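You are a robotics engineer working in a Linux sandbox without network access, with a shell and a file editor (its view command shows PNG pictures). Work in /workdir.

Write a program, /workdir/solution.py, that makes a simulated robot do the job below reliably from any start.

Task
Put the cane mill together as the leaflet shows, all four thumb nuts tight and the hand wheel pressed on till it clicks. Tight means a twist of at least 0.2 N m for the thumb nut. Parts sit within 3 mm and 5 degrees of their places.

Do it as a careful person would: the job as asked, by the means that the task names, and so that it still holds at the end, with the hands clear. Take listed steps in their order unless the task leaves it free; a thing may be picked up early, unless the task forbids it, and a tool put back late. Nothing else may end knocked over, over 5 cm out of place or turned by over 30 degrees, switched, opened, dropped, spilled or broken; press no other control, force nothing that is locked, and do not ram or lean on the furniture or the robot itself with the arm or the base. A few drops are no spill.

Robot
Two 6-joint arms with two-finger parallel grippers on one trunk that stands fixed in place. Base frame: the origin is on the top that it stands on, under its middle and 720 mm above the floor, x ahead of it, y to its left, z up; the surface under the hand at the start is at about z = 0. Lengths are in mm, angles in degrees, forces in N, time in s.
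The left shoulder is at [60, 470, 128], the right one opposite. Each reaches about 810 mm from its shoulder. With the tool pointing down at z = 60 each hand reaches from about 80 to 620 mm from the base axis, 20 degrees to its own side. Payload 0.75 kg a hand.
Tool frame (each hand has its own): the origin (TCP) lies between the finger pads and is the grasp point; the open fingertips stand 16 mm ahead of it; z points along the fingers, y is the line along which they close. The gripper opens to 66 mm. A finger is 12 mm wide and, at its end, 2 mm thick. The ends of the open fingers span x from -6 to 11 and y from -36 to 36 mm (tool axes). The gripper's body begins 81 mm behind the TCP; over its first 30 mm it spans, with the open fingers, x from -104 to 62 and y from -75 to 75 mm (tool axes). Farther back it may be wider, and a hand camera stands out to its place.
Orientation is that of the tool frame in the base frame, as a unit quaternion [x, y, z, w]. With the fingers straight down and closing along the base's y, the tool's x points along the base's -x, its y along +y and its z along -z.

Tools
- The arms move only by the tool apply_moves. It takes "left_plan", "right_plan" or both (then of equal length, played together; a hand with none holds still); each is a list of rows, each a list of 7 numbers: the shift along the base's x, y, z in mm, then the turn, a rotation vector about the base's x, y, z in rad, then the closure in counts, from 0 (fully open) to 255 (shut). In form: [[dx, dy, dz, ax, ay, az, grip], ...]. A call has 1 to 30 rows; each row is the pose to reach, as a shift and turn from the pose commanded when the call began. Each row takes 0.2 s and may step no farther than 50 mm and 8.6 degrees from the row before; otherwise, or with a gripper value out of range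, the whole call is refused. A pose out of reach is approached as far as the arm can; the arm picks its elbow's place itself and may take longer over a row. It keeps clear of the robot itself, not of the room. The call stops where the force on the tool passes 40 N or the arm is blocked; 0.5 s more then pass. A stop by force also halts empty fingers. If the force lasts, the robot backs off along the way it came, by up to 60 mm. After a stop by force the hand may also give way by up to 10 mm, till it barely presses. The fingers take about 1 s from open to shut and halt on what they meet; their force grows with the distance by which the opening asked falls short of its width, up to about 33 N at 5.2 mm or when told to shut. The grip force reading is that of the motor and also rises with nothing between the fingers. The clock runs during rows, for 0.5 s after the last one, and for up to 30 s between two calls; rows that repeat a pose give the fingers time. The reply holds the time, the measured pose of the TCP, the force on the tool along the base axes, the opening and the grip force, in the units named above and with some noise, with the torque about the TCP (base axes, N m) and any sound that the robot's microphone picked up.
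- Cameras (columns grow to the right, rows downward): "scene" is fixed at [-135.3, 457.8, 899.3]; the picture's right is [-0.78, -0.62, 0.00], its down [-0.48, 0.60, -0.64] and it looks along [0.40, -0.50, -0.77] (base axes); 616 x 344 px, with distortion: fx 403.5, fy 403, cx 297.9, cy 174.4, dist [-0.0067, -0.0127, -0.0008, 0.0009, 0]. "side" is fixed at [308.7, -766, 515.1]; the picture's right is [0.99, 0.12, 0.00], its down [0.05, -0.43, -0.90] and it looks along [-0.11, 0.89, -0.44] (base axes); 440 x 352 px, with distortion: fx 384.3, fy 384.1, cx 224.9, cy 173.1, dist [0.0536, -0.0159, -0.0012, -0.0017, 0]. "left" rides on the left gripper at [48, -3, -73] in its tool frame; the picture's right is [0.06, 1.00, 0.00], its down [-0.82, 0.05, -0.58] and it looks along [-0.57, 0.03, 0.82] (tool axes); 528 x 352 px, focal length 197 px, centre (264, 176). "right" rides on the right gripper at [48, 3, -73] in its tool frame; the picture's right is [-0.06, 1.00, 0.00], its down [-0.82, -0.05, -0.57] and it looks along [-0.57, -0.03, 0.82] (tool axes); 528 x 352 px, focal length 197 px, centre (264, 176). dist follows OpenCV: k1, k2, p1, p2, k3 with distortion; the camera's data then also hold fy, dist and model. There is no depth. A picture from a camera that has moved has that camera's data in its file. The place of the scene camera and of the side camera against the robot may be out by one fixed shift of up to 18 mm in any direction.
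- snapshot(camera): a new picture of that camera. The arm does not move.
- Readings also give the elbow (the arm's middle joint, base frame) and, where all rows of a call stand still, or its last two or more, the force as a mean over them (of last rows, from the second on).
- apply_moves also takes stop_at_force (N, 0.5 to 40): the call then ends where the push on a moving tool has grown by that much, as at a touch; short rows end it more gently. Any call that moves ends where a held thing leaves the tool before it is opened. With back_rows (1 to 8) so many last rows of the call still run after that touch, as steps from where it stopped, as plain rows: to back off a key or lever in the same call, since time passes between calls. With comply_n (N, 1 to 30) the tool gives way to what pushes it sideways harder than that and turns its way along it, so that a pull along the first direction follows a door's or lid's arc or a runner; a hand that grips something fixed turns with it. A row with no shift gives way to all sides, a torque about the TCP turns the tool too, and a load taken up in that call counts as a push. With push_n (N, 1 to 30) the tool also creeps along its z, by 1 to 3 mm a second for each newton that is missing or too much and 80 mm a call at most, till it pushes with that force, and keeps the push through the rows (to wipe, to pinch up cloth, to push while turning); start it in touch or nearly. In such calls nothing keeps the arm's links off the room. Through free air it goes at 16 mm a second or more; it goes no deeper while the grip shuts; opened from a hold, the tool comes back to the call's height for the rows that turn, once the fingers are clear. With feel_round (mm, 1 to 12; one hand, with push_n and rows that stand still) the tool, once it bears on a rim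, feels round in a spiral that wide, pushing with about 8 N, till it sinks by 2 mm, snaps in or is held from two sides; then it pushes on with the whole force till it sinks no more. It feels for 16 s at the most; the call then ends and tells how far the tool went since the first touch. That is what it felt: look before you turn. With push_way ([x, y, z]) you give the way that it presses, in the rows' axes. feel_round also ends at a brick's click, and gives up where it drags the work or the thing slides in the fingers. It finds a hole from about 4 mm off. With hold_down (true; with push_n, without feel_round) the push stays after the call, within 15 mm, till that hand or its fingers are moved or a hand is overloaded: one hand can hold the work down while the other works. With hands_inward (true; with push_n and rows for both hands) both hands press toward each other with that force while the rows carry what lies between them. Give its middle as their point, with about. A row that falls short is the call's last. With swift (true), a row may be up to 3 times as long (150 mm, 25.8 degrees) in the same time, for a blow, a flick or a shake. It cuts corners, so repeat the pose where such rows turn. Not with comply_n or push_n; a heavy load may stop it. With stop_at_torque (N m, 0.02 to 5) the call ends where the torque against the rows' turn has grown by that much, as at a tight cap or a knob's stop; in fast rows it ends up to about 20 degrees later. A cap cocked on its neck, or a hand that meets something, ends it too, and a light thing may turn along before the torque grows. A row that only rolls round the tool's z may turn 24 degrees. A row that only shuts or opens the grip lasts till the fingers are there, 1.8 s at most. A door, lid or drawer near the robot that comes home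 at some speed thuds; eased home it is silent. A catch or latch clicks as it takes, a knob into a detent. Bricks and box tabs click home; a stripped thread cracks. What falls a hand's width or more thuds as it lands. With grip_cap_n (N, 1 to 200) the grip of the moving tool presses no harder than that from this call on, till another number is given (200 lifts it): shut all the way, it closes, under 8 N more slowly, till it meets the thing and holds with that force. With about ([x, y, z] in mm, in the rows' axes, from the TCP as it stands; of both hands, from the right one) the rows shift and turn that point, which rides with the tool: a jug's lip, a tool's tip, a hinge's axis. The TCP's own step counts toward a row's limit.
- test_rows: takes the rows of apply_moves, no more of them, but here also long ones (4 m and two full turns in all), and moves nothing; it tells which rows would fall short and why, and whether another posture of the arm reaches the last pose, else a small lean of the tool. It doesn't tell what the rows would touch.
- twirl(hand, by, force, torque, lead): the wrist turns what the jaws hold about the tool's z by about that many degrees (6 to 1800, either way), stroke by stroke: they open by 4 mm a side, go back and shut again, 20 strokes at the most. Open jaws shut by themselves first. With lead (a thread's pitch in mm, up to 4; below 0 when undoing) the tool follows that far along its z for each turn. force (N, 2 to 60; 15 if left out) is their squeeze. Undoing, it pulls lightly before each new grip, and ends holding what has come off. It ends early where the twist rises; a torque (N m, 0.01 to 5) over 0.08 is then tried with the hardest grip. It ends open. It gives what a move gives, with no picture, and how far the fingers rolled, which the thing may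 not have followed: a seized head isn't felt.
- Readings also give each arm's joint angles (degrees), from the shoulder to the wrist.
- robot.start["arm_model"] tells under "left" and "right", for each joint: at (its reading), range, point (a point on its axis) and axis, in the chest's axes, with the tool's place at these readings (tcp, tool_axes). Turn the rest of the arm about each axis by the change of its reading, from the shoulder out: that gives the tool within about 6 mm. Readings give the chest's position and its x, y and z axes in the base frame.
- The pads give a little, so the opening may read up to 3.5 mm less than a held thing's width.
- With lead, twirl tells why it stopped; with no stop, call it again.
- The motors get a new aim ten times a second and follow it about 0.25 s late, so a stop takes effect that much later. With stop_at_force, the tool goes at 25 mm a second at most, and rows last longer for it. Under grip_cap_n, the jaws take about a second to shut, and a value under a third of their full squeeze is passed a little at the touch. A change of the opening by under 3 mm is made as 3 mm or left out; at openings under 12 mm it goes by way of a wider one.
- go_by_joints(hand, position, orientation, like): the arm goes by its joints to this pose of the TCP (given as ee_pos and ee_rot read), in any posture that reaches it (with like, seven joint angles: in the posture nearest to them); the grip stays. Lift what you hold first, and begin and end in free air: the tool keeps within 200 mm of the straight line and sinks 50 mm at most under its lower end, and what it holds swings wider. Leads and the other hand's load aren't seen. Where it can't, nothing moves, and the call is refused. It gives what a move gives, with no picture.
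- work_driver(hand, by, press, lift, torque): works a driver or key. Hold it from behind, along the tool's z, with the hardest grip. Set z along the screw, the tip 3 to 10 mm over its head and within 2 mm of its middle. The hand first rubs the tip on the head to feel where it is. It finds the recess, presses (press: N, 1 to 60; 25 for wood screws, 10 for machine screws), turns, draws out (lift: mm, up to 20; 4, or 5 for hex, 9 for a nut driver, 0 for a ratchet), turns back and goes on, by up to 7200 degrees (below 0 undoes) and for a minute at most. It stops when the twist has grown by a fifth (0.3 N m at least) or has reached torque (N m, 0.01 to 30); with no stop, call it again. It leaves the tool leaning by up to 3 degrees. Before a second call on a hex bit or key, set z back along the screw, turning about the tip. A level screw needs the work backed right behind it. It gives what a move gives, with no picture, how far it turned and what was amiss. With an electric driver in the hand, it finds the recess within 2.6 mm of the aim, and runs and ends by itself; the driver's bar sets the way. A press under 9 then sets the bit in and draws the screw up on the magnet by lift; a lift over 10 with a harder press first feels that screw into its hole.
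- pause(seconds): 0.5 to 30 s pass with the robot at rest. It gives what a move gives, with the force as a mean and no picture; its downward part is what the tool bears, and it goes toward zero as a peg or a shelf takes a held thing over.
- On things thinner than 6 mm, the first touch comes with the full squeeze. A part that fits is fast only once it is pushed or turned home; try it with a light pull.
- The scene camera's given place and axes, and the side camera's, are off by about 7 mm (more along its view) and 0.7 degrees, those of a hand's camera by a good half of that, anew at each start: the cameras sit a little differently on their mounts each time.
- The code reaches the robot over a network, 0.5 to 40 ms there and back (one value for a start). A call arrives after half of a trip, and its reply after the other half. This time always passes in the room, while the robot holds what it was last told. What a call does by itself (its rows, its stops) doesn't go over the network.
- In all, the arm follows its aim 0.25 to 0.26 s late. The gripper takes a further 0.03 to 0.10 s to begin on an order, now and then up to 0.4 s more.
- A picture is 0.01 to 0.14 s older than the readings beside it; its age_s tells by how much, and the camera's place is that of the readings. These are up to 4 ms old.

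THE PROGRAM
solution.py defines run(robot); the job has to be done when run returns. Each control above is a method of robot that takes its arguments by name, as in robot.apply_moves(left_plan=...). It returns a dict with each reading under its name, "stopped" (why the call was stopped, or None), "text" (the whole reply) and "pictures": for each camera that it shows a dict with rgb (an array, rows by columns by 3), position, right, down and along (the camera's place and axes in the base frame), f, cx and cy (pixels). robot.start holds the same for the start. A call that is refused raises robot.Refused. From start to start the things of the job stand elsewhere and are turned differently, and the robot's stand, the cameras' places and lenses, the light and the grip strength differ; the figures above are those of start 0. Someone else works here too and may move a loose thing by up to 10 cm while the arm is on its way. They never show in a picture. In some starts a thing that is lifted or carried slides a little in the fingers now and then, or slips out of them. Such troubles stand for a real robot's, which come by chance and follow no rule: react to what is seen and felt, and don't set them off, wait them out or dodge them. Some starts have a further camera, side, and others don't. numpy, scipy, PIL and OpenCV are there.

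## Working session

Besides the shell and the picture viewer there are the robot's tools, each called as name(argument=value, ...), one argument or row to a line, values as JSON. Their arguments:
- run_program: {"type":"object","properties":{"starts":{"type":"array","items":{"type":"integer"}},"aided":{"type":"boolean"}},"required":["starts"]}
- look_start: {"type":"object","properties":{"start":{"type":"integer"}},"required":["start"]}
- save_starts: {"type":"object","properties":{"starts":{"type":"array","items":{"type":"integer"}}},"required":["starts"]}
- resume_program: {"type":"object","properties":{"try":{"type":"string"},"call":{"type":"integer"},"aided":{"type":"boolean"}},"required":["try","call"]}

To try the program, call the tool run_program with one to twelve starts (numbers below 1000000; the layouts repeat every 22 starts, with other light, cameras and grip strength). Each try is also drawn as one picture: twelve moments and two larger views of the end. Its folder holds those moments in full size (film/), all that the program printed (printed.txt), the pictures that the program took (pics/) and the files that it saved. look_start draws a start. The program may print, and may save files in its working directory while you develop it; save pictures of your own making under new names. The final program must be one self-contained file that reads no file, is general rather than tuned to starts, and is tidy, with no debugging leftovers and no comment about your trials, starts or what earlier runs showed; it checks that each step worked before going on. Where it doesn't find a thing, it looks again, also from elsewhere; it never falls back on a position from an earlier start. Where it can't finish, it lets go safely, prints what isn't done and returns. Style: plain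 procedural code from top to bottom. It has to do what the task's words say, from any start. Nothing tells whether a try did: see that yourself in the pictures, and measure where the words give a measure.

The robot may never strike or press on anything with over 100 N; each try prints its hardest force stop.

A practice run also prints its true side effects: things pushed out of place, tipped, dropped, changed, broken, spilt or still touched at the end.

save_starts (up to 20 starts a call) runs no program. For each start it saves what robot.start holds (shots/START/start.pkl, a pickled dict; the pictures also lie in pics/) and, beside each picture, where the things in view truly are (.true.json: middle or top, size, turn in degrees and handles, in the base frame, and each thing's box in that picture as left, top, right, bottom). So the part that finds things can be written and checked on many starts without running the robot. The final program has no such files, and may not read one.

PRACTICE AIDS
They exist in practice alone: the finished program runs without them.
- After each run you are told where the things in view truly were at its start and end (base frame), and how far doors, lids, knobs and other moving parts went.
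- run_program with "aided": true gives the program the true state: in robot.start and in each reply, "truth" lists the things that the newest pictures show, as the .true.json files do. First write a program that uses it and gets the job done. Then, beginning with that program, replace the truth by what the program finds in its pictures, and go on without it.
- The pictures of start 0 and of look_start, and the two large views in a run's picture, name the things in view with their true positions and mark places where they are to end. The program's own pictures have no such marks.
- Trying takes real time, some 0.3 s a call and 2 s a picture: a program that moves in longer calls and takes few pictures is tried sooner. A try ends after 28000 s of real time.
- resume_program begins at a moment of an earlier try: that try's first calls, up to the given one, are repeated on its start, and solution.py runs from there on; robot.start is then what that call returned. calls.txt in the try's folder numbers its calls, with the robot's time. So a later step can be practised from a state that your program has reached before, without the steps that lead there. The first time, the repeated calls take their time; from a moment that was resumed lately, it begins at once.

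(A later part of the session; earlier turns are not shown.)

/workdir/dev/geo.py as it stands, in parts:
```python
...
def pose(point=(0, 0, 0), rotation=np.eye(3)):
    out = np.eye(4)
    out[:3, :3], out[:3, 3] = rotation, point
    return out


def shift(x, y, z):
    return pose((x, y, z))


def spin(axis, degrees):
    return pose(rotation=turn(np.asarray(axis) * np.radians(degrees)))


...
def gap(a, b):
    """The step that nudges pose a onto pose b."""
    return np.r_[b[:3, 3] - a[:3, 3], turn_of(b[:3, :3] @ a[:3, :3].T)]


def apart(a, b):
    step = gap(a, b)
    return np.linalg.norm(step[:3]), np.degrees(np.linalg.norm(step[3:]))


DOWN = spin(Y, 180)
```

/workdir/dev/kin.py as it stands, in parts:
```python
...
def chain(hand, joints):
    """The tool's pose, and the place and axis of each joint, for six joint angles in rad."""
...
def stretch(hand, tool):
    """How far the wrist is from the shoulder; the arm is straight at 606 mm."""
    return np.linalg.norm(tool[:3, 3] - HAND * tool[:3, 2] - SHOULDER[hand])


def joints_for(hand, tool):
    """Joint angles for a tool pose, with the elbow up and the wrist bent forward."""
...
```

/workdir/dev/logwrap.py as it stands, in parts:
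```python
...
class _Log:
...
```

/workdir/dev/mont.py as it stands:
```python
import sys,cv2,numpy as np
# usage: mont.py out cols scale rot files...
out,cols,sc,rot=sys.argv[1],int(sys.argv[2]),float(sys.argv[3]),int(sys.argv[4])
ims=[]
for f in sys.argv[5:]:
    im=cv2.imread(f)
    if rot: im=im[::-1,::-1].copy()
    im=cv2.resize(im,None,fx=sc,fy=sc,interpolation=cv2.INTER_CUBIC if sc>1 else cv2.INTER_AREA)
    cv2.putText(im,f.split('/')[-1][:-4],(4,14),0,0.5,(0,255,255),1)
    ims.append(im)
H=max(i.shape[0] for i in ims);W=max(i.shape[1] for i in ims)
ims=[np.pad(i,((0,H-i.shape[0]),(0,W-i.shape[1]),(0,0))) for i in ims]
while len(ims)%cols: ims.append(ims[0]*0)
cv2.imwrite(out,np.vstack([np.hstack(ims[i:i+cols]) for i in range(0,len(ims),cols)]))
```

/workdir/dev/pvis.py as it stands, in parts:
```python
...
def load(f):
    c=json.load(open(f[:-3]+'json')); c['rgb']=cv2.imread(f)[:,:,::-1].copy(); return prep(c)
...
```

View /workdir/start0/pics/000_scene.png

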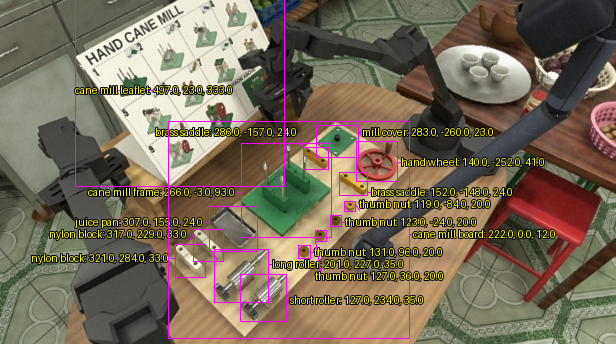

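```bash
cd /workdir; cat solution.py; ls runs/006_start0 runs/006_start0/pics runs/004_start0/pics runs/005_start0/pics; python3 -c "
import pickle,sys
sys.path.insert(0,'dev')
D,th,v=pickle.load(open('dev/ba0.pkl','rb'))
print({k:round(float(x),2) for k,x in D.items()})"; cat shots/0/pics/000_scene.true.json | head -c 2500
```

```text
import numpy as np
import cv2
from scipy.spatial.transform import Rotation

X, Y, Z = np.eye(3)


def turn(vector):
    return Rotation.from_rotvec(vector).as_matrix()


def turn_of(matrix):
    return Rotation.from_matrix(matrix[:3, :3]).as_rotvec()


def pose(point=(0, 0, 0), rotation=np.eye(3)):
    out = np.eye(4)
    out[:3, :3], out[:3, 3] = rotation, point
    return out


def shift(x, y, z):
    return pose((x, y, z))


def spin(axis, degrees):
    return pose(rotation=turn(np.asarray(axis) * np.radians(degrees)))


def inverse(a):
    return pose(-a[:3, :3].T @ a[:3, 3], a[:3, :3].T)


def place(a, points):
    return np.asarray(points, float) @ a[:3, :3].T + a[:3, 3]


def unit(v):
    return v / np.maximum(np.linalg.norm(v, axis=-1, keepdims=True), 1e-9)


def nudge(a, step):
    """The pose a, shifted by step[:3] and turned about its own origin by step[3:] (base axes)."""
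    return pose(a[:3, 3] + step[:3], turn(step[3:]) @ a[:3, :3])


def gap(a, b):
    """The step that nudges pose a onto pose b."""
    return np.r_[b[:3, 3] - a[:3, 3], turn_of(b[:3, :3] @ a[:3, :3].T)]


def apart(a, b):
    step = gap(a, b)
    return np.linalg.norm(step[:3]), np.degrees(np.linalg.norm(step[3:]))


DOWN = spin(Y, 180)

SHOULDER = {"left": np.array([60.0, 470.0, 128.0]), "right": np.array([60.0, -470.0, 128.0])}
UPPER_ARM, FOREARM, HAND = np.array([59.55, 0.0, 300.0]), 300.0, 199.8
JOINT_AXES = (Z, Y, Y, Z, Y, Z)
JOINT_LINKS = (0 * Z, 0 * Z, UPPER_ARM, FOREARM * Z, 0 * Z, 0 * Z)


def chain(hand, joints):
    """The tool's pose, and the place and axis of each joint, for six joint angles in rad."""
    at, points, axes = pose(SHOULDER[hand]), [], []
    for link, axis, angle in zip(JOINT_LINKS, JOINT_AXES, joints):
        at = at @ pose(link, turn(axis * angle))
        points.append(at[:3, 3])
        axes.append(at[:3, :3] @ axis)
    return at @ shift(0, 0, HAND), np.array(points), np.array(axes)


def jacobian(hand, joints):
    tool, points, axes = chain(hand, joints)
    return np.vstack([np.cross(axes, tool[:3, 3] - points).T, axes.T])


def stretch(hand, tool):
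    """How far the wrist is from the shoulder; the arm is straight at 606 mm."""
    return np.linalg.norm(tool[:3, 3] - HAND * tool[:3, 2] - SHOULDER[hand])


def joints_for(hand, tool):
    """Joint angles for a tool pose, with the elbow up and the wrist bent forward."""
    wrist = tool[:3, 3] - HAND * tool[:3, 2] - SHOULDER[hand]
    upper, far = np.linalg.norm(UPPER_ARM), np.linalg.norm(wrist)
    skew = np.arctan2(UPPER_ARM[0], UPPER_ARM[2])
    bend = np.arccos(np.clip((far ** 2 - upper ** 2 - FOREARM ** 2) / (2 * upper * FOREARM), -1, 1))
    waist = np.arctan2(wrist[1], wrist[0])
    lean = np.arctan2(np.hypot(*wrist[:2]), wrist[2]) - np.arctan2(FOREARM * np.sin(bend), upper + FOREARM * np.cos(bend))
    rest = (turn(Z * waist) @ turn(Y * (lean + bend))).T @ tool[:3, :3]
    return np.array([waist, lean - skew, bend + skew, np.arctan2(rest[1, 2], rest[0, 2]),
                     np.arccos(np.clip(rest[2, 2], -1, 1)), np.arctan2(rest[2, 1], -rest[2, 0])])
import pickle as _pickle
class _Log:
    def __init__(s,robot):
        s._r=robot; s.start=robot.start; s.Refused=robot.Refused; s._f=open('log.pkl','wb'); _pickle.dump(('start',{},robot.start),s._f)
    def __getattr__(s,name):
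        def call(**kw):
            r=getattr(s._r,name)(**kw); _pickle.dump((name,kw,r),s._f); s._f.flush(); return r
        return call
def tool(r,h): return pose(r[h+'_ee_pos'],Rotation.from_quat(r[h+'_ee_rot']).as_matrix())
def run(robot):
    robot=_Log(robot); cmd={h:pose(robot.start[h+'_ee_pos'],DOWN[:3,:3]) for h in('left','right')}
    H=('left','right'); res=[]
    def play(seq):
        plans={h+'_plan':[list(gap(cmd[h],T))+[0] for T in seq[h]] for h in H}
        r=robot.apply_moves(**plans); cmd.update({h:seq[h][-1] for h in H}); assert 'reach' not in r['text']; return r
    def go(goal):
        return play({h:[nudge(cmd[h],gap(cmd[h],goal[h])*i/14) for i in range(1,15)] for h in H})
    def jplay(seq,tag):
        r=play({h:[chain(h,np.radians(q))[0] for q in seq[h]] for h in H})
        q={h:np.degrees(joints_for(h,tool(r,h))) for h in H}; res.append((tag,seq,q)); return q
    rng=np.random.default_rng(0)
    base={'left':shift(250,70,215)@DOWN,'right':shift(260,-260,130)@DOWN}
    go({'left':shift(250,350,250)@DOWN,'right':shift(260,-260,250)@DOWN}); go(base)
    q0={h:np.degrees(joints_for(h,base[h])) for h in H}
    A=np.array([.35,.65,.35,.3,.3,.3]); S=np.array([1,1,-1,1,1,1])
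    for k in range(20):
        d=np.ones(6)*(0 if k<6 else (k-5)*.04)
        q=jplay({h:[q0[h]+d-S*a for a in [2,2,2,1.3,.6,0,0]] for h in H},'rep')
    prof=[(-1)**(i//2)*a for i,a in enumerate(np.linspace(2.5,.8,16))]
    q=jplay({h:[q0[h]+A*S*a for a in prof+[0]] for h in H},'slow')
    bias={h:q[h]-q0[h] for h in H}
    for t,m in(('pulse1',[0,0,0,1,1,0]),('pulse2',[1,1,0,0,0,1])):
      for k in range(40):
        a=rng.uniform(.8,3.5,6)*rng.choice([-1,1],6)*A*m
        q=jplay({h:[q[h]-bias[h]+a]+[q[h]-bias[h]] for h in H},t)
    _pickle.dump(res,open('res.pkl','wb'))
runs/004_start0/pics:
000_left.json
000_left.png
000_right.json
000_right.png
000_scene.json
000_scene.png
000_side.json
000_side.png
006_left.json
006_left.png
008_left.json
008_left.png
010_left.json
010_left.png
013_left.json
013_left.png
015_left.json
015_left.png
017_left.json
017_left.png
023_right.json
023_right.png
026_right.json
026_right.png
028_right.json
028_right.png
030_right.json
030_right.png
032_right.json
032_right.png
035_right.json
035_right.png
041_left.json
041_left.png
045_left.json
045_left.png
048_left.json
048_left.png
051_left.json
051_left.png
055_left.json
055_left.png
060_right.json
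060_right.png
063_right.json
063_right.png
066_right.json
066_right.png
070_right.json
070_right.png

runs/005_start0/pics:
000_left.json
000_left.png
000_right.json
000_right.png
000_scene.json
000_scene.png
000_side.json
000_side.png
009_left.json
009_left.png
011_left.json
011_left.png
014_left.json
014_left.png
016_left.json
016_left.png
018_left.json
018_left.png
023_left.json
023_left.png
027_right.json
027_right.png
029_right.json
029_right.png
031_right.json
031_right.png
034_right.json
034_right.png
036_right.json
036_right.png
038_right.json
038_right.png
041_right.json
041_right.png
043_right.json
043_right.png

runs/006_start0:
calls.txt
film
film.png
log.pkl
pics
printed.txt
solution.py

runs/006_start0/pics:
000_left.json
000_left.png
000_right.json
000_right.png
000_scene.json
000_scene.png
000_side.json
000_side.png
005_left.json
005_left.png
007_left.json
007_left.png
009_left.json
009_left.png
012_left.json
012_left.png
014_left.json
014_left.png
016_left.json
016_left.png
019_left.json
019_left.png
021_left.json
021_left.png
023_left.json
023_left.png
026_left.json
026_left.png
028_left.json
028_left.png
033_left.json
033_left.png
035_left.json
035_left.png
037_left.json
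037_left.png
040_left.json
040_left.png
044_left.json
044_left.png
047_left.json
047_left.png
049_left.json
049_left.png
051_left.json
051_left.png
054_left.json
054_left.png
056_left.json
056_left.png
058_left.json
058_left.png
061_left.json
061_left.png
063_left.json
063_left.png
065_left.json
065_left.png
070_right.json
070_right.png
073_right.json
073_right.png
075_right.json
075_right.png
078_right.json
078_right.png
080_right.json
080_right.png
082_right.json
082_right.png
085_right.json
085_right.png
087_right.json
087_right.png
089_right.json
089_right.png
092_right.json
092_right.png
094_right.json
094_right.png
098_right.json
098_right.png
101_right.json
101_right.png
103_right.json
103_right.png
105_right.json
105_right.png
107_right.json
107_right.png
109_right.json
109_right.png
111_right.json
111_right.png
114_right.json
114_right.png
116_right.json
116_right.png
118_right.json
118_right.png
120_right.json
120_right.png
122_right.json
122_right.png
124_right.json
124_right.png
129_right.json
129_right.png
131_right.json
131_right.png
134_right.json
134_right.png
138_right.json
138_right.png
141_right.json
141_right.png
143_right.json
143_right.png
147_right.json
147_right.png
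150_right.json
150_right.png
152_right.json
152_right.png
{'bx': 74.76, 'by': 94.82, 'bh': 19.46, 'cx': 39.77, 'ct': 7.71, 'cy': 39.88, 'ch': 75.18, 'nr': 6.61, 'sx': 27.06, 'sy': 40.01, 'sr': 3.8, 'sh': 162.13, 'ribx': 61.0, 'riby': 20.0, 'ribh': 3.0, 'kx': 40.01, 'ky': 8.07, 'kh': 42.45, 'khx': 27.02, 'khr': 4.32, 'knr': 6.59, 'ax': 39.61, 'ay': 7.77, 'ah': 24.02, 'ahx': 27.03, 'ahr': 4.35, 'anr': 6.23, 'vx': 40.43, 'vy': 49.66, 'vt': 3.33, 'vhx': 27.24, 'vhy': 40.07, 'vhr': 4.72, 'vkr': 8.35, 'vkh': 21.25, 'nR': 12.83, 'nh': 16.44, 'nr2': 3.5, 'nz': 5.8, 'nc': 5.28, 'bx0': 73.23, 'by0': 93.63, 'bz0': 1.14, 'st': 3.1, 'px': 58.22, 'py': 29.39, 'ph': 22.3, 'pbx': 56.0, 'pby': 29.28, 'Bx': 135.0, 'By': 320.0, 'wR': 55.92, 'wr': 44.79, 'wz0': 2.43, 'wz1': 13.27, 'wh': 24.75, 'whr': 13.94, 'wbr': 5.79, 'wcy': -49.94, 'wcr': 8.28, 'wch': 56.12, 'rR': 18.93, 'rL': 27.59, 'rs': 5.84, 'rg0': 51.21, 'rg1': 62.41, 'rgR': 21.78, 'rend': -51.76, 'rc0': -51.57, 'rc1': -59.81, 'rcr': 8.67, 'rs2': 5.49, 'rend2': -79.36}
{"time_s": 0.0, "things": [{"name": "cane mill frame", "centre": [266.0, -3.0, 93.0], "size": [190.0, 150.0, 161.0], "yaw": -94.0, "tilt": 0, "foot_top_z": [12.0, 173.0], "box": [241, 143, 331, 237]}, {"name": "short roller", "centre": [127.0, 234.0, 35.0], "size": [40.0, 40.0, 115.0], "yaw": -4.0, "tilt": 90, "foot_top_z": [14.0, 56.0], "box": [240, 274, 286, 321]}, {"name": "long roller", "centre": [201.0, 227.0, 35.0], "size": [40.0, 40.0, 143.0], "yaw": -4.0, "tilt": 90, "foot_top_z": [15.0, 55.0], "box": [214, 249, 268, 302]}, {"name": "juice pan", "centre": [307.0, 155.0, 24.0], "size": [60.0, 116.0, 24.0], "yaw": -94.0, "tilt": 0, "foot_top_z": [12.0, 36.0], "box": [209, 206, 257, 251]}, {"name": "nylon block", "centre": [321.0, 284.0, 33.0], "size": [16.0, 80.0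, 42.0], "yaw": -94.0, "tilt": 0, "foot_top_z": [12.0, 54.0], "box": [175, 244, 205, 277]}, {"name": "brass saddle", "centre": [286.0, -157.0, 24.0], "size": [16.0, 80.0, 24.0], "yaw": -94.0, "tilt": 0, "foot_top_z": [12.0, 36.0], "box": [303, 147, 328, 169]}, {"name": "nylon block", "centre": [317.0, 229.0, 33.0], "size": [16.0, 80.0, 42.0], "yaw": -94.0, "tilt": 0, "foot_top_z": [12.0, 54.0], "box": [193, 229, 223, 261]}, {"name": "brass saddle", "centre": [152.0, -148.0, 24.0], "size": [16.0, 80.0, 24.0], "yaw": -94.0, "tilt": 0, "foot_top_z": [12.0, 36.0], "box": [339, 172, 367, 195]}, {"name": "mill cover", "centre": [283.0, -260.0, 23.0], "size": [99.0, 80.0, 22.0], "yaw": -94.0, "tilt": 0, "foot_top_z": [12.0, 34.0], "box": [316, 125, 358, 157]}, {"name": "thumb nut", "centre": [131.0, 96.0, 20.0], "size": [27.0, 27.0, 16.0], "yaw": -94.0, "tilt": 0, "foot_top_z": [12.0, 28.0], "box": [298, 245, 310, 258]}, {"name": "thumb nut", "centre": [127.0, 36.0, 20.0], "size": [27.0, 27.0, 16.0], "yaw": -94.0, "tilt": 0, "foot_top_z": [12.0, 28.0], "box": [315, 230, 326, 241]}, {"name": "thumb nut", "centre": [123.0, -24.0, 20.0], "size": [27.0, 27.0, 16.0], "yaw": -94.0, "tilt": 0, "foot_top_z": [12.0, 28.0], "box": [330, 215, 341, 226]}, {"name": "thumb nut", "centre": [119.0, -84.0, 20.0], "size": [27.0, 27.0, 16.0], "yaw": -94.0, "tilt": 0, "foot_top_z": [12.0, 28.0], "box": [344, 201, 355, 211]}, {"name": "hand wheel", "centre": [140.0, -252.0, 41.0], "size": [115.0, 112.0, 58.0], "yaw": -94.0, "tilt": 0, "foot_top_z": [12.0, 70.0], "box": [356, 141, 397, 181]}, {"name": "cane mill leaflet", "centre": [497.0, 23.0, 333.0], "size": [420.0, 193.0, 265.0], "yaw": -88.0, "tilt": 0, "foot_top_z"
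```

```bash
cd /workdir; rm -f /tmp/m.png; python3 dev/mont.py /tmp/m.png 3 1 1 runs/006_start0/pics/{005,009,014,019,026,033,037,044,051,056,061,065}_left.png
```

```text
(no output)
```

View /tmp/m.png

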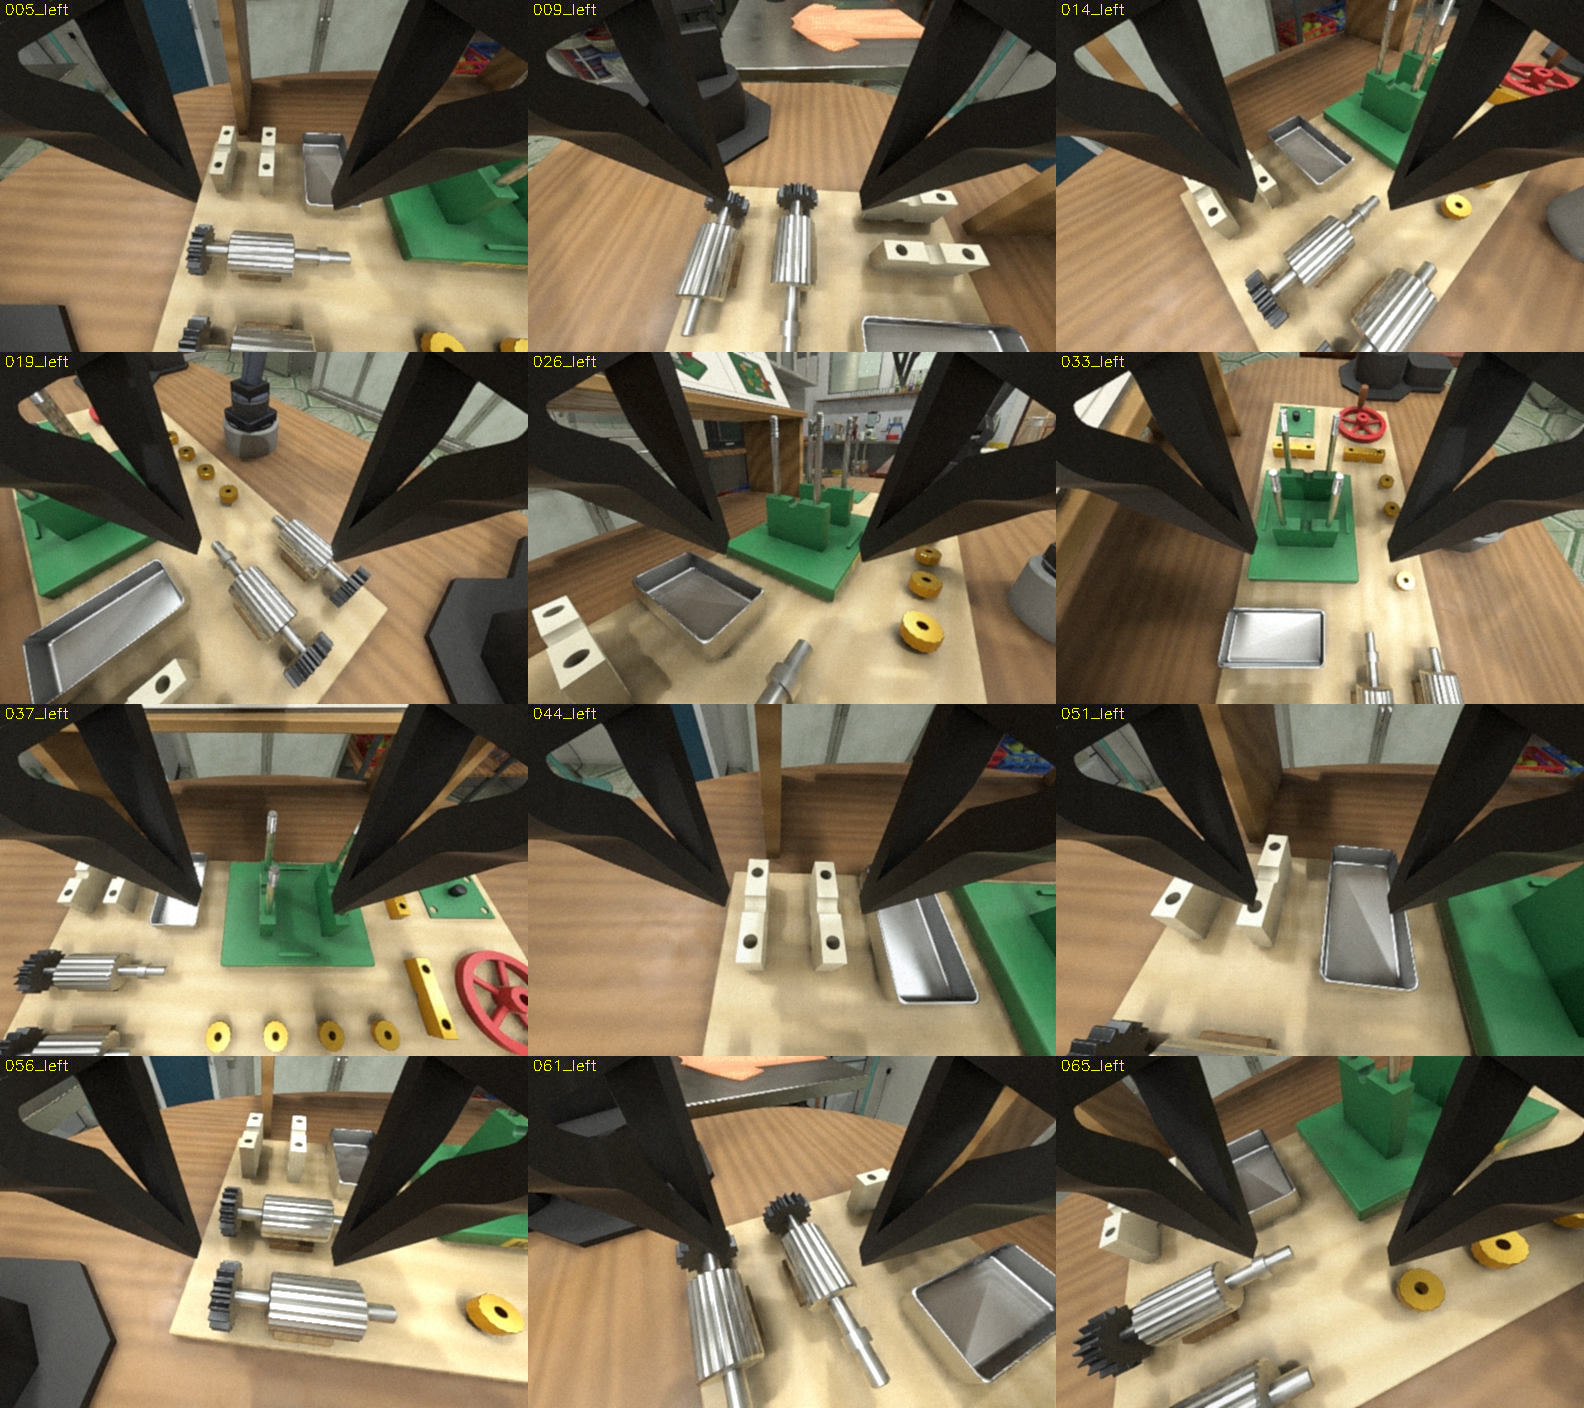

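```bash
cd /workdir; python3 - <<'E'
import pickle,json,glob,numpy as np
for s in sorted(int(d.split('/')[1]) for d in glob.glob('shots/*')):
    st=pickle.load(open(f'shots/{s}/start.pkl','rb'))
    th={}
    for f in glob.glob(f'shots/{s}/pics/*.true.json'):
        for t in json.load(open(f))['things']: th[t['name']]=t
    L=th.get('cane mill leaflet',{}); F=th['cane mill frame']
    p=st['pictures']
    print(s,'leaf',L.get('centre'),L.get('yaw'),'frame',F['centre'][:2],F['yaw'],[ (p[h]['rgb'].shape[:2],round(p[h]['f']),'dist' in p[h]) for h in('left','right')],st['left_ee_pos'],st['right_ee_pos'],np.round(st['chest position']))
print(list(th))
for h in('left','right'):
    m=st['arm_model'][h]
    print(h,{k:v for k,v in m.items() if k!='joints'} if isinstance(m,dict) else '')
    for j in (m['joints'] if 'joints' in m else []): print(j)
print(p['left'].keys())
E
```

```text
0 leaf [497.0, 23.0, 333.0] -88.0 frame [266.0, -3.0] -94.0 [((352, 528), 197, False), ((352, 528), 197, False)] [422.3, 355.4, 237.3] [286.6, -30.6, 267.2] [ -0.  -0. 128.]
1 leaf [502.0, -3.0, 333.0] -93.0 frame [254.0, -5.0] -88.0 [((352, 528), 197, False), ((352, 528), 197, False)] [289.7, 204.1, 296.5] [344.4, -72.1, 235.2] [  0.  -0. 128.]
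2 leaf [510.0, 26.0, 333.0] -90.0 frame [265.0, 26.0] -93.0 [((352, 528), 197, False), ((352, 528), 197, False)] [420.2, 380.7, 237.5] [285.2, -26.2, 235.0] [ -0.  -0. 128.]
3 leaf [511.0, 37.0, 333.0] -90.0 frame [260.0, 9.0] -86.0 [((352, 528), 197, False), ((352, 528), 197, False)] [320.9, 328.2, 238.2] [285.6, -30.9, 257.2] [ -0.   0. 128.]
4 leaf [496.0, 18.0, 333.0] -90.0 frame [259.0, -30.0] -89.0 [((352, 528), 197, False), ((352, 528), 197, False)] [312.5, 166.0, 263.5] [282.0, -54.8, 260.5] [ -0.  -0. 128.]
5 leaf [500.0, 12.0, 333.0] -88.0 frame [255.0, 32.0] -89.0 [((352, 528), 197, False), ((352, 528), 197, False)] [314.2, 277.5, 334.2] [287.0, -11.2, 234.7] [  0.  -0. 128.]
6 leaf [501.0, 20.0, 333.0] -93.0 frame [259.0, 11.0] -89.0 [((352, 528), 197, False), ((352, 528), 197, False)] [392.8, 353.3, 259.2] [286.5, -26.0, 235.0] [ -0.   0. 128.]
7 leaf [499.0, 24.0, 333.0] -87.0 frame [267.0, -31.0] -90.0 [((352, 528), 197, False), ((352, 528), 197, False)] [313.5, 163.9, 236.5] [344.5, -69.6, 235.3] [ -0.   0. 128.]
9 leaf [492.0, 31.0, 333.0] -91.0 frame [262.0, -13.0] -86.0 [((352, 528), 197, False), ((352, 528), 197, False)] [295.6, 194.8, 287.2] [343.1, -79.5, 235.0] [ -0.  -0. 128.]
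10 leaf [510.0, 16.0, 333.0] -89.0 frame [268.0, 28.0] -88.0 [((352, 528), 197, False), ((352, 528), 197, False)] [301.4, 291.2, 317.4] [286.3, -10.6, 234.9] [  0.  -0. 128.]
11 leaf [493.0, 27.0, 333.0] -90.0 frame [260.0, 38.0] -91.0 [((352, 528), 197, False), ((352, 528), 197, False)] [378.9, 440.2, 284.9] [394.6, -469.7, 201.8] [  0.   0. 128.]
12 leaf [495.0, -6.0, 333.0] -90.0 frame [259.0, 21.0] -92.0 [((352, 528), 197, False), ((352, 528), 197, False)] [300.7, 292.4, 311.6] [349.9, -41.9, 235.2] [ -0.  -0. 128.]
13 leaf [487.0, 44.0, 333.0] -90.0 frame [275.0, -17.0] -86.0 [((352, 528), 197, False), ((352, 528), 197, False)] [418.1, 348.3, 237.6] [336.0, -104.1, 235.9] [  0.   0. 128.]
14 leaf [499.0, 39.0, 333.0] -90.0 frame [272.0, 26.0] -87.0 [((352, 528), 197, False), ((352, 528), 197, False)] [288.4, 304.5, 343.7] [394.5, -470.1, 201.9] [  0.  -0. 128.]
16 leaf [493.0, 6.0, 333.0] -92.0 frame [252.0, 26.0] -92.0 [((352, 528), 197, False), ((352, 528), 197, False)] [304.7, 287.9, 329.8] [288.0, -7.0, 235.4] [ -0.   0. 128.]
17 leaf [495.0, 14.0, 333.0] -88.0 frame [256.0, 47.0] -90.0 [((352, 528), 197, False), ((352, 528), 197, False)] [288.1, 304.2, 352.8] [394.8, -469.5, 201.9] [ -0.  -0. 128.]
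18 leaf [502.0, 15.0, 333.0] -87.0 frame [269.0, -30.0] -88.0 [((352, 528), 197, False), ((352, 528), 197, False)] [295.6, 194.9, 281.1] [278.2, -72.4, 268.8] [ -0.  -0. 128.]
19 leaf [511.0, 28.0, 333.0] -90.0 frame [255.0, -12.0] -93.0 [((352, 528), 197, False), ((352, 528), 197, False)] [279.1, 218.3, 310.3] [287.5, -16.8, 234.9] [  0.   0. 128.]
['cane mill frame', 'short roller', 'long roller', 'juice pan', 'nylon block', 'brass saddle', 'mill cover', 'thumb nut', 'hand wheel', 'cane mill leaflet', 'cane mill board']
left {'at': [48.98, -2.15, 0.0, 76.72, -0.03, 106.53, 48.77], 'range': [[-175.0, 175.0], [-104.0, 70.0], [0.0, 0.0], [2.0, 178.0], [-175.0, 175.0], [-105.0, 126.0], [-175.0, 175.0]], 'point': [[60.0, 470.0, -48.0], [60.0, 470.0, 0.0], [60.0, 470.0, 0.0], [91.7, 433.6, 302.1], [218.2, 288.2, 355.3], [281.5, 215.4, 381.9], [280.2, 217.0, 277.2]], 'axis': [[0.0, 0.0, -1.0], [0.7544, 0.6564, 0.0], [0.0, 0.0, 0.0], [0.7544, 0.6564, 0.0], [-0.6327, 0.7272, -0.2661], [0.7543, 0.6565, 0.0005], [0.0122, -0.0148, 0.9998]], 'slides': [False, False, False, False, False, False, False], 'tcp': [279.1, 218.4, 182.2], 'tool_axes': [[-0.9999, 0.0025, 0.0114], [0.0027, 0.9999, 0.0148], [-0.0114, 0.0148, -0.9998]]}
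right {'at': [63.36, 37.74, 0.0, 31.58, 0.07, 111.96, 62.91], 'range': [[-175.0, 175.0], [-104.0, 70.0], [0.0, 0.0], [2.0, 178.0], [-175.0, 175.0], [-105.0, 126.0], [-175.0, 175.0]], 'point': [[60.0, -470.0, -48.0], [60.0, -470.0, 0.0], [60.0, -470.0, 0.0], [163.4, -263.8, 200.8], [247.4, -96.5, 271.5], [289.3, -12.9, 306.8], [288.1, -15.0, 202.1]], 'axis': [[0.0, 0.0, 1.0], [-0.8938, 0.4484, 0.0], [0.0, 0.0, 0.0], [-0.8938, 0.4484, 0.0], [0.4195, 0.8362, 0.3532], [-0.894, 0.448, 0.0012], [-0.0111, -0.0195, -0.9997]], 'slides': [False, False, False, False, False, False, False], 'tcp': [287.2, -16.8, 107.1], 'tool_axes': [[-0.9999, -0.0074, 0.0105], [-0.0076, 0.9998, -0.0194], [-0.0103, -0.0195, -0.9998]]}
dict_keys(['position', 'right', 'down', 'along', 'f', 'cx', 'cy', 'age_s', 'rgb'])
```

```bash
cd /workdir; rm -f /tmp/m.png; python3 dev/mont.py /tmp/m.png 3 1.2 0 shots/{1,2,3,4,5,6}/pics/000_side.png
```

```text
(no output)
```

View /tmp/m.png

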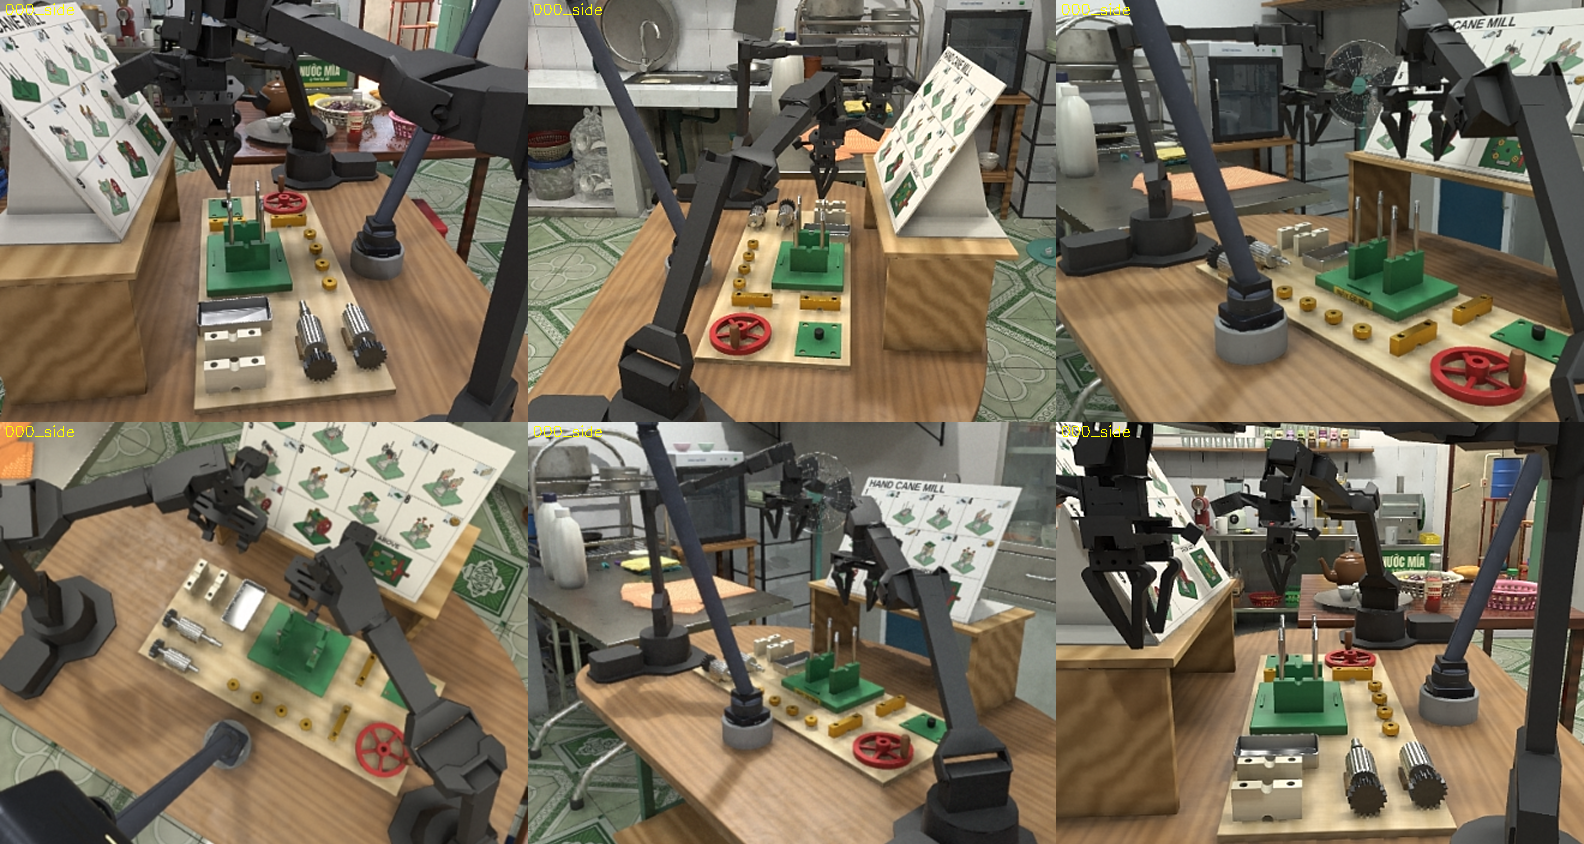

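```bash
cd /workdir; mkdir -p src; cat > /tmp/collect.py <<'E'
def tool(r,h): return pose(r[h+'_ee_pos'],Rotation.from_quat(r[h+'_ee_rot']).as_matrix())
SURVEY=[(200,170,230,-65,10),(205,90,230,-15,-5),(290,170,210,-120,5),(190,240,150,0,-8),(210,190,150,80,-5),(230,270,140,-85,0)]
def run(robot):
    robot=_Log(robot); H=('left','right'); last=[robot.start]
    def go(goals):
        paths={}
        for h,G in goals.items():
            T=tool(last[0],h); a,b=joints_for(h,T),joints_for(h,G)
            n=int(max(np.abs(b-a).max()/np.radians(5.5),apart(T,G)[0]/30,apart(T,G)[1]/6))+1
            paths[h]=(T,a,b,n)
        n=max(p[3] for p in paths.values())
        plans={}
        for h,(T,a,b,_) in paths.items():
            P=[chain(h,a+(b-a)*i/n)[0] for i in range(n+1)]
            plans[h]=P
        for k in range(0,n,24):
            rows={h+'_plan':[list(gap(P[k],Q))+[0] for Q in P[k+1:k+25]] for h,P in plans.items()}
            r=robot.apply_moves(**rows); last[0]=r
            if r['stopped'] or 'reach' in r['text']: print(r['text'][:300])
    go({h:pose([240,robot.start[h+'_ee_pos'][1],max(250,robot.start[h+'_ee_pos'][2])],DOWN[:3,:3]) for h in H})
    park={h:shift(220,s*330,250)@DOWN for h,s in zip(H,(1,-1))}
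    go(park)
    for h,s in zip(H,(1,-1)):
        for x,y,z,yaw,pitch in SURVEY:
            go({h:shift(x,s*y,z)@spin(Z,s*yaw)@spin(Y,-pitch)@DOWN}); robot.snapshot(camera=h)
        go({h:park[h]})
E
(cat dev/geo.py; tail -n +2 dev/kin.py; cat dev/logwrap.py /tmp/collect.py) > solution.py
python3 - <<'E'
import sys; sys.path.insert(0,'/workdir')
from solution import *
for x,y,z,yaw,pitch in SURVEY:
    T=shift(x,y,z)@spin(Z,yaw)@spin(Y,-pitch)@DOWN
    print(np.degrees(joints_for('left',T)).round(), stretch('left',T).round())
E
```

```text
[-65. -12. 103.  -0.  79.   0.] 421.0
[-67.  11.  75.  -4.  97. -53.] 514.0
[-50.   2.  91.  -5.  85.  70.] 466.0
[-56. -13. 119.  -7.  78. -54.] 355.0
[ -60.   -8.  115.   -3.   70. -139.] 376.0
[-50. -15. 124.  -0.  72.  35.] 337.0
```

run_program(
  starts=[0,1,2,3,4,5],
)

```text
start 0: the program ran to its end; ended at 66 s after 30 calls; force stops 0; side effects: none; picture: runs/011_start0/film.png
truly, at the start (base frame, mm): cane mill frame middle [266.0, -3.0, 93.0], turned -94.0 degrees; short roller middle [127.0, 234.0, 35.0], turned -4.0 degrees; long roller middle [201.0, 227.0, 35.0], turned -4.0 degrees; juice pan middle [307.0, 155.0, 24.0], turned -94.0 degrees; nylon block middle [321.0, 284.0, 33.0], turned -94.0 degrees; brass saddle middle [286.0, -157.0, 24.0], turned -94.0 degrees; nylon block middle [317.0, 229.0, 33.0], turned -94.0 degrees; brass saddle middle [152.0, -148.0, 24.0], turned -94.0 degrees; mill cover middle [283.0, -260.0, 23.0], turned -94.0 degrees; thumb nut middle [131.0, 96.0, 20.0], turned -94.0 degrees; thumb nut middle [127.0, 36.0, 20.0], turned -94.0 degrees; thumb nut middle [123.0, -24.0, 20.0], turned -94.0 degrees; thumb nut middle [119.0, -84.0, 20.0],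 turned -94.0 degrees; hand wheel middle [140.0, -252.0, 41.0], turned -94.0 degrees; cane mill leaflet middle [497.0, 23.0, 333.0], turned -88.0 degrees; cane mill board middle [222.0, 0.0, 12.0], turned -94.0 degrees
truly, at the end (base frame, mm): cane mill frame middle [266.0, -3.0, 93.0], turned -94.0 degrees; short roller middle [127.0, 234.0, 35.0], turned -4.0 degrees; long roller middle [201.0, 227.0, 35.0], turned -4.0 degrees; juice pan middle [307.0, 155.0, 24.0], turned -94.0 degrees; nylon block middle [321.0, 284.0, 33.0], turned -94.0 degrees; brass saddle middle [286.0, -157.0, 24.0], turned -94.0 degrees; nylon block middle [317.0, 229.0, 33.0], turned -94.0 degrees; brass saddle middle [152.0, -148.0, 24.0], turned -94.0 degrees; mill cover middle [283.0, -260.0, 23.0], turned -94.0 degrees; thumb nut middle [131.0, 96.0, 20.0], turned -94.0 degrees; thumb nut middle [127.0, 36.0, 20.0], turned -94.0 degrees; thumb nut middle [123.0, -24.0, 20.0], turned -94.0 degrees; thumb nut middle [119.0, -84.0, 20.0], turned -94.0 degrees; hand wheel middle [140.0, -252.0, 41.0], turned -94.0 degrees; cane mill board middle [222.0, 0.0, 12.0], turned -94.0 degrees; cane mill leaflet middle [497.0, 23.0, 333.0], turned -88.0 degrees

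start 1: the program ran to its end; ended at 65 s after 30 calls; force stops 0; side effects: none; picture: runs/011_start1/film.png
truly, at the start (base frame, mm): cane mill frame middle [254.0, -5.0, 93.0], turned -88.0 degrees; short roller middle [92.0, 217.0, 35.0], turned 2.0 degrees; long roller middle [166.0, 218.0, 35.0], turned 2.0 degrees; juice pan middle [279.0, 156.0, 24.0], turned -88.0 degrees; nylon block middle [279.0, 286.0, 33.0], turned -88.0 degrees; brass saddle middle [289.0, -156.0, 24.0], turned -88.0 degrees; nylon block middle [281.0, 231.0, 33.0], turned -88.0 degrees; brass saddle middle [154.0, -160.0, 24.0], turned -88.0 degrees; mill cover middle [295.0, -259.0, 23.0], turned -88.0 degrees; thumb nut middle [109.0, 80.0, 20.0], turned -88.0 degrees; thumb nut middle [111.0, 20.0, 20.0], turned -88.0 degrees; thumb nut middle [113.0, -39.0, 20.0], turned -88.0 degrees; thumb nut middle [115.0, -99.0, 20.0], turned -88.0 degrees; hand wheel middle [152.0, -265.0, 41.0], turned -88.0 degrees; cane mill leaflet middle [502.0, -3.0, 333.0], turned -93.0 degrees; cane mill board middle [209.0, -6.0, 12.0], turned -88.0 degrees
truly, at the end (base frame, mm): cane mill frame middle [254.0, -5.0, 93.0], turned -88.0 degrees; short roller middle [92.0, 217.0, 35.0], turned 2.0 degrees; long roller middle [166.0, 218.0, 35.0], turned 2.0 degrees; juice pan middle [279.0, 156.0, 24.0], turned -88.0 degrees; nylon block middle [279.0, 286.0, 33.0], turned -88.0 degrees; brass saddle middle [289.0, -156.0, 24.0], turned -88.0 degrees; nylon block middle [281.0, 231.0, 33.0], turned -88.0 degrees; brass saddle middle [154.0, -160.0, 24.0], turned -88.0 degrees; mill cover middle [295.0, -259.0, 23.0], turned -88.0 degrees; thumb nut middle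 [109.0, 80.0, 20.0], turned -88.0 degrees; thumb nut middle [111.0, 20.0, 20.0], turned -88.0 degrees; thumb nut middle [113.0, -39.0, 20.0], turned -88.0 degrees; thumb nut middle [115.0, -99.0, 20.0], turned -88.0 degrees; hand wheel middle [152.0, -265.0, 41.0], turned -88.0 degrees; cane mill board middle [209.0, -6.0, 12.0], turned -88.0 degrees; cane mill leaflet middle [502.0, -3.0, 333.0], turned -93.0 degrees

start 2: the program ran to its end; ended at 66 s after 30 calls; force stops 0; side effects: none; picture: runs/011_start2/film.png
truly, at the start (base frame, mm): cane mill frame middle [265.0, 26.0, 93.0], turned -93.0 degrees; short roller middle [121.0, 260.0, 35.0], turned -3.0 degrees; long roller middle [195.0, 256.0, 35.0], turned -3.0 degrees; juice pan middle [302.0, 185.0, 24.0], turned -93.0 degrees; nylon block middle [313.0, 314.0, 33.0], turned -93.0 degrees; brass saddle middle [287.0, -127.0, 24.0], turned -93.0 degrees; nylon block middle [311.0, 259.0, 33.0], turned -93.0 degrees; brass saddle middle [152.0, -121.0, 24.0], turned -93.0 degrees; mill cover middle [285.0, -230.0, 23.0], turned -93.0 degrees; thumb nut middle [127.0, 123.0, 20.0], turned -93.0 degrees; thumb nut middle [124.0, 63.0, 20.0], turned -93.0 degrees; thumb nut middle [121.0, 3.0, 20.0], turned -93.0 degrees; thumb nut middle [118.0, -57.0, 20.0], turned -93.0 degrees; hand wheel middle [142.0, -225.0, 41.0], turned -93.0 degrees; cane mill leaflet middle [510.0, 26.0, 333.0], turned -90.0 degrees; cane mill board middle [220.0, 28.0, 12.0], turned -93.0 degrees
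truly, at the end (base frame, mm): cane mill frame middle [265.0, 26.0, 93.0], turned -93.0 degrees; short roller middle [121.0, 260.0, 35.0], turned -3.0 degrees; long roller middle [195.0, 256.0, 35.0], turned -3.0 degrees; juice pan middle [302.0, 185.0, 24.0], turned -93.0 degrees; nylon block middle [313.0, 314.0, 33.0], turned -93.0 degrees; brass saddle middle [287.0, -127.0, 24.0], turned -93.0 degrees; nylon block middle [311.0, 259.0, 33.0], turned -93.0 degrees; brass saddle middle [152.0, -121.0, 24.0], turned -93.0 degrees; mill cover middle [285.0, -230.0, 23.0], turned -93.0 degrees; thumb nut middle [127.0, 123.0, 20.0], turned -93.0 degrees; thumb nut middle [124.0, 63.0, 20.0], turned -93.0 degrees; thumb nut middle [121.0, 3.0, 20.0], turned -93.0 degrees; thumb nut middle [118.0, -57.0, 20.0], turned -93.0 degrees; hand wheel middle [142.0, -225.0, 41.0], turned -93.0 degrees; cane mill board middle [220.0, 28.0, 12.0], turned -93.0 degrees; cane mill leaflet middle [510.0, 26.0, 333.0], turned -90.0 degrees

start 3: the program ran to its end; ended at 65 s after 30 calls; force stops 0; side effects: none; picture: runs/011_start3/film.png
truly, at the start (base frame, mm): cane mill frame middle [260.0, 9.0, 93.0], turned -86.0 degrees; short roller middle [91.0, 225.0, 35.0], turned 4.0 degrees; long roller middle [165.0, 228.0, 35.0], turned 4.0 degrees; juice pan middle [279.0, 170.0, 24.0], turned -86.0 degrees; nylon block middle [275.0, 300.0, 33.0], turned -86.0 degrees; brass saddle middle [300.0, -141.0, 24.0], turned -86.0 degrees; nylon block middle [279.0, 246.0, 33.0], turned -86.0 degrees; brass saddle middle [165.0, -150.0, 24.0], turned -86.0 degrees; mill cover middle [310.0, -244.0, 23.0], turned -86.0 degrees; thumb nut middle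 [112.0, 89.0, 20.0], turned -86.0 degrees; thumb nut middle [116.0, 29.0, 20.0], turned -86.0 degrees; thumb nut middle [120.0, -31.0, 20.0], turned -86.0 degrees; thumb nut middle [124.0, -91.0, 20.0], turned -86.0 degrees; hand wheel middle [167.0, -255.0, 41.0], turned -86.0 degrees; cane mill leaflet middle [511.0, 37.0, 333.0], turned -90.0 degrees; cane mill board middle [215.0, 6.0, 12.0], turned -86.0 degrees
truly, at the end (base frame, mm): cane mill frame middle [260.0, 9.0, 93.0], turned -86.0 degrees; short roller middle [91.0, 225.0, 35.0], turned 4.0 degrees; long roller middle [165.0, 228.0, 35.0], turned 4.0 degrees; juice pan middle [279.0, 170.0, 24.0], turned -86.0 degrees; nylon block middle [275.0, 300.0, 33.0], turned -86.0 degrees; brass saddle middle [300.0, -141.0, 24.0], turned -86.0 degrees; nylon block middle [279.0, 246.0, 33.0], turned -86.0 degrees; brass saddle middle [165.0, -150.0, 24.0], turned -86.0 degrees; mill cover middle [310.0, -244.0, 23.0], turned -86.0 degrees; thumb nut middle [112.0, 89.0, 20.0], turned -86.0 degrees; thumb nut middle [116.0, 29.0, 20.0], turned -86.0 degrees; thumb nut middle [120.0, -31.0, 20.0], turned -86.0 degrees; thumb nut middle [124.0, -91.0, 20.0], turned -86.0 degrees; hand wheel middle [167.0, -255.0, 41.0], turned -86.0 degrees; cane mill leaflet middle [511.0, 37.0, 333.0], turned -90.0 degrees; cane mill board middle [215.0, 6.0, 12.0], turned -86.0 degrees

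start 4: the program ran to its end; ended at 65 s after 30 calls; force stops 0; side effects: none; picture: runs/011_start4/film.png
truly, at the start (base frame, mm): cane mill frame middle [259.0, -30.0, 93.0], turned -89.0 degrees; short roller middle [100.0, 194.0, 35.0], turned 1.0 degrees; long roller middle [174.0, 194.0, 35.0], turned 1.0 degrees; juice pan middle [285.0, 130.0, 24.0], turned -89.0 degrees; nylon block middle [288.0, 261.0, 33.0], turned -89.0 degrees; brass saddle middle [292.0, -181.0, 24.0], turned -89.0 degrees; nylon block middle [289.0, 206.0, 33.0], turned -89.0 degrees; brass saddle middle [157.0, -184.0, 24.0], turned -89.0 degrees; mill cover middle [297.0, -284.0, 23.0], turned -89.0 degrees; thumb nut middle [115.0, 57.0, 20.0], turned -89.0 degrees; thumb nut middle [116.0, -3.0, 20.0], turned -89.0 degrees; thumb nut middle [118.0, -63.0, 20.0], turned -89.0 degrees; thumb nut middle [119.0, -123.0, 20.0], turned -89.0 degrees; hand wheel middle [154.0, -289.0, 41.0], turned -89.0 degrees; cane mill leaflet middle [496.0, 18.0, 333.0], turned -90.0 degrees; cane mill board middle [214.0, -31.0, 12.0], turned -89.0 degrees
truly, at the end (base frame, mm): cane mill frame middle [259.0, -30.0, 93.0], turned -89.0 degrees; short roller middle [100.0, 194.0, 35.0], turned 1.0 degrees; long roller middle [174.0, 194.0, 35.0], turned 1.0 degrees; juice pan middle [285.0, 130.0, 24.0], turned -89.0 degrees; nylon block middle [288.0, 261.0, 33.0], turned -89.0 degrees; brass saddle middle [292.0, -181.0, 24.0], turned -89.0 degrees; nylon block middle [289.0, 206.0, 33.0], turned -89.0 degrees; brass saddle middle [157.0, -184.0, 24.0], turned -89.0 degrees; mill cover middle [297.0, -284.0, 23.0], turned -89.0 degrees; thumb nut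 middle [115.0, 57.0, 20.0], turned -89.0 degrees; thumb nut middle [116.0, -3.0, 20.0], turned -89.0 degrees; thumb nut middle [118.0, -63.0, 20.0], turned -89.0 degrees; thumb nut middle [119.0, -123.0, 20.0], turned -89.0 degrees; hand wheel middle [154.0, -289.0, 41.0], turned -89.0 degrees; cane mill board middle [214.0, -31.0, 12.0], turned -89.0 degrees; cane mill leaflet middle [496.0, 18.0, 333.0], turned -90.0 degrees

start 5: the program ran to its end; ended at 65 s after 30 calls; force stops 0; side effects: none; picture: runs/011_start5/film.png
truly, at the start (base frame, mm): cane mill frame middle [255.0, 32.0, 93.0], turned -89.0 degrees; short roller middle [98.0, 257.0, 35.0], turned 1.0 degrees; long roller middle [172.0, 256.0, 35.0], turned 1.0 degrees; juice pan middle [283.0, 192.0, 24.0], turned -89.0 degrees; nylon block middle [286.0, 322.0, 33.0], turned -89.0 degrees; brass saddle middle [287.0, -120.0, 24.0], turned -89.0 degrees; nylon block middle [287.0, 267.0, 33.0], turned -89.0 degrees; brass saddle middle [152.0, -121.0, 24.0], turned -89.0 degrees; mill cover middle [292.0, -223.0, 23.0], turned -89.0 degrees; thumb nut middle [112.0, 120.0, 20.0], turned -89.0 degrees; thumb nut middle [113.0, 60.0, 20.0], turned -89.0 degrees; thumb nut middle [114.0, 0.0, 20.0], turned -89.0 degrees; thumb nut middle [115.0, -60.0, 20.0], turned -89.0 degrees; hand wheel middle [149.0, -226.0, 41.0], turned -89.0 degrees; cane mill leaflet middle [500.0, 12.0, 333.0], turned -88.0 degrees; cane mill board middle [210.0, 31.0, 12.0], turned -89.0 degrees
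truly, at the end (base frame, mm): cane mill frame middle [255.0, 32.0, 93.0], turned -89.0 degrees; short roller middle [98.0, 257.0, 35.0], turned 1.0 degrees; long roller middle [172.0, 256.0, 35.0], turned 1.0 degrees; juice pan middle [283.0, 192.0, 24.0], turned -89.0 degrees; nylon block middle [286.0, 322.0, 33.0], turned -89.0 degrees; brass saddle middle [287.0, -120.0, 24.0], turned -89.0 degrees; nylon block middle [287.0, 267.0, 33.0], turned -89.0 degrees; brass saddle middle [152.0, -121.0, 24.0], turned -89.0 degrees; mill cover middle [292.0, -223.0, 23.0], turned -89.0 degrees; thumb nut middle [112.0, 120.0, 20.0], turned -89.0 degrees; thumb nut middle [113.0, 60.0, 20.0], turned -89.0 degrees; thumb nut middle [114.0, 0.0, 20.0], turned -89.0 degrees; thumb nut middle [115.0, -60.0, 20.0], turned -89.0 degrees; hand wheel middle [149.0, -226.0, 41.0], turned -89.0 degrees; cane mill board middle [210.0, 31.0, 12.0], turned -89.0 degrees; cane mill leaflet middle [500.0, 12.0, 333.0], turned -88.0 degrees
```

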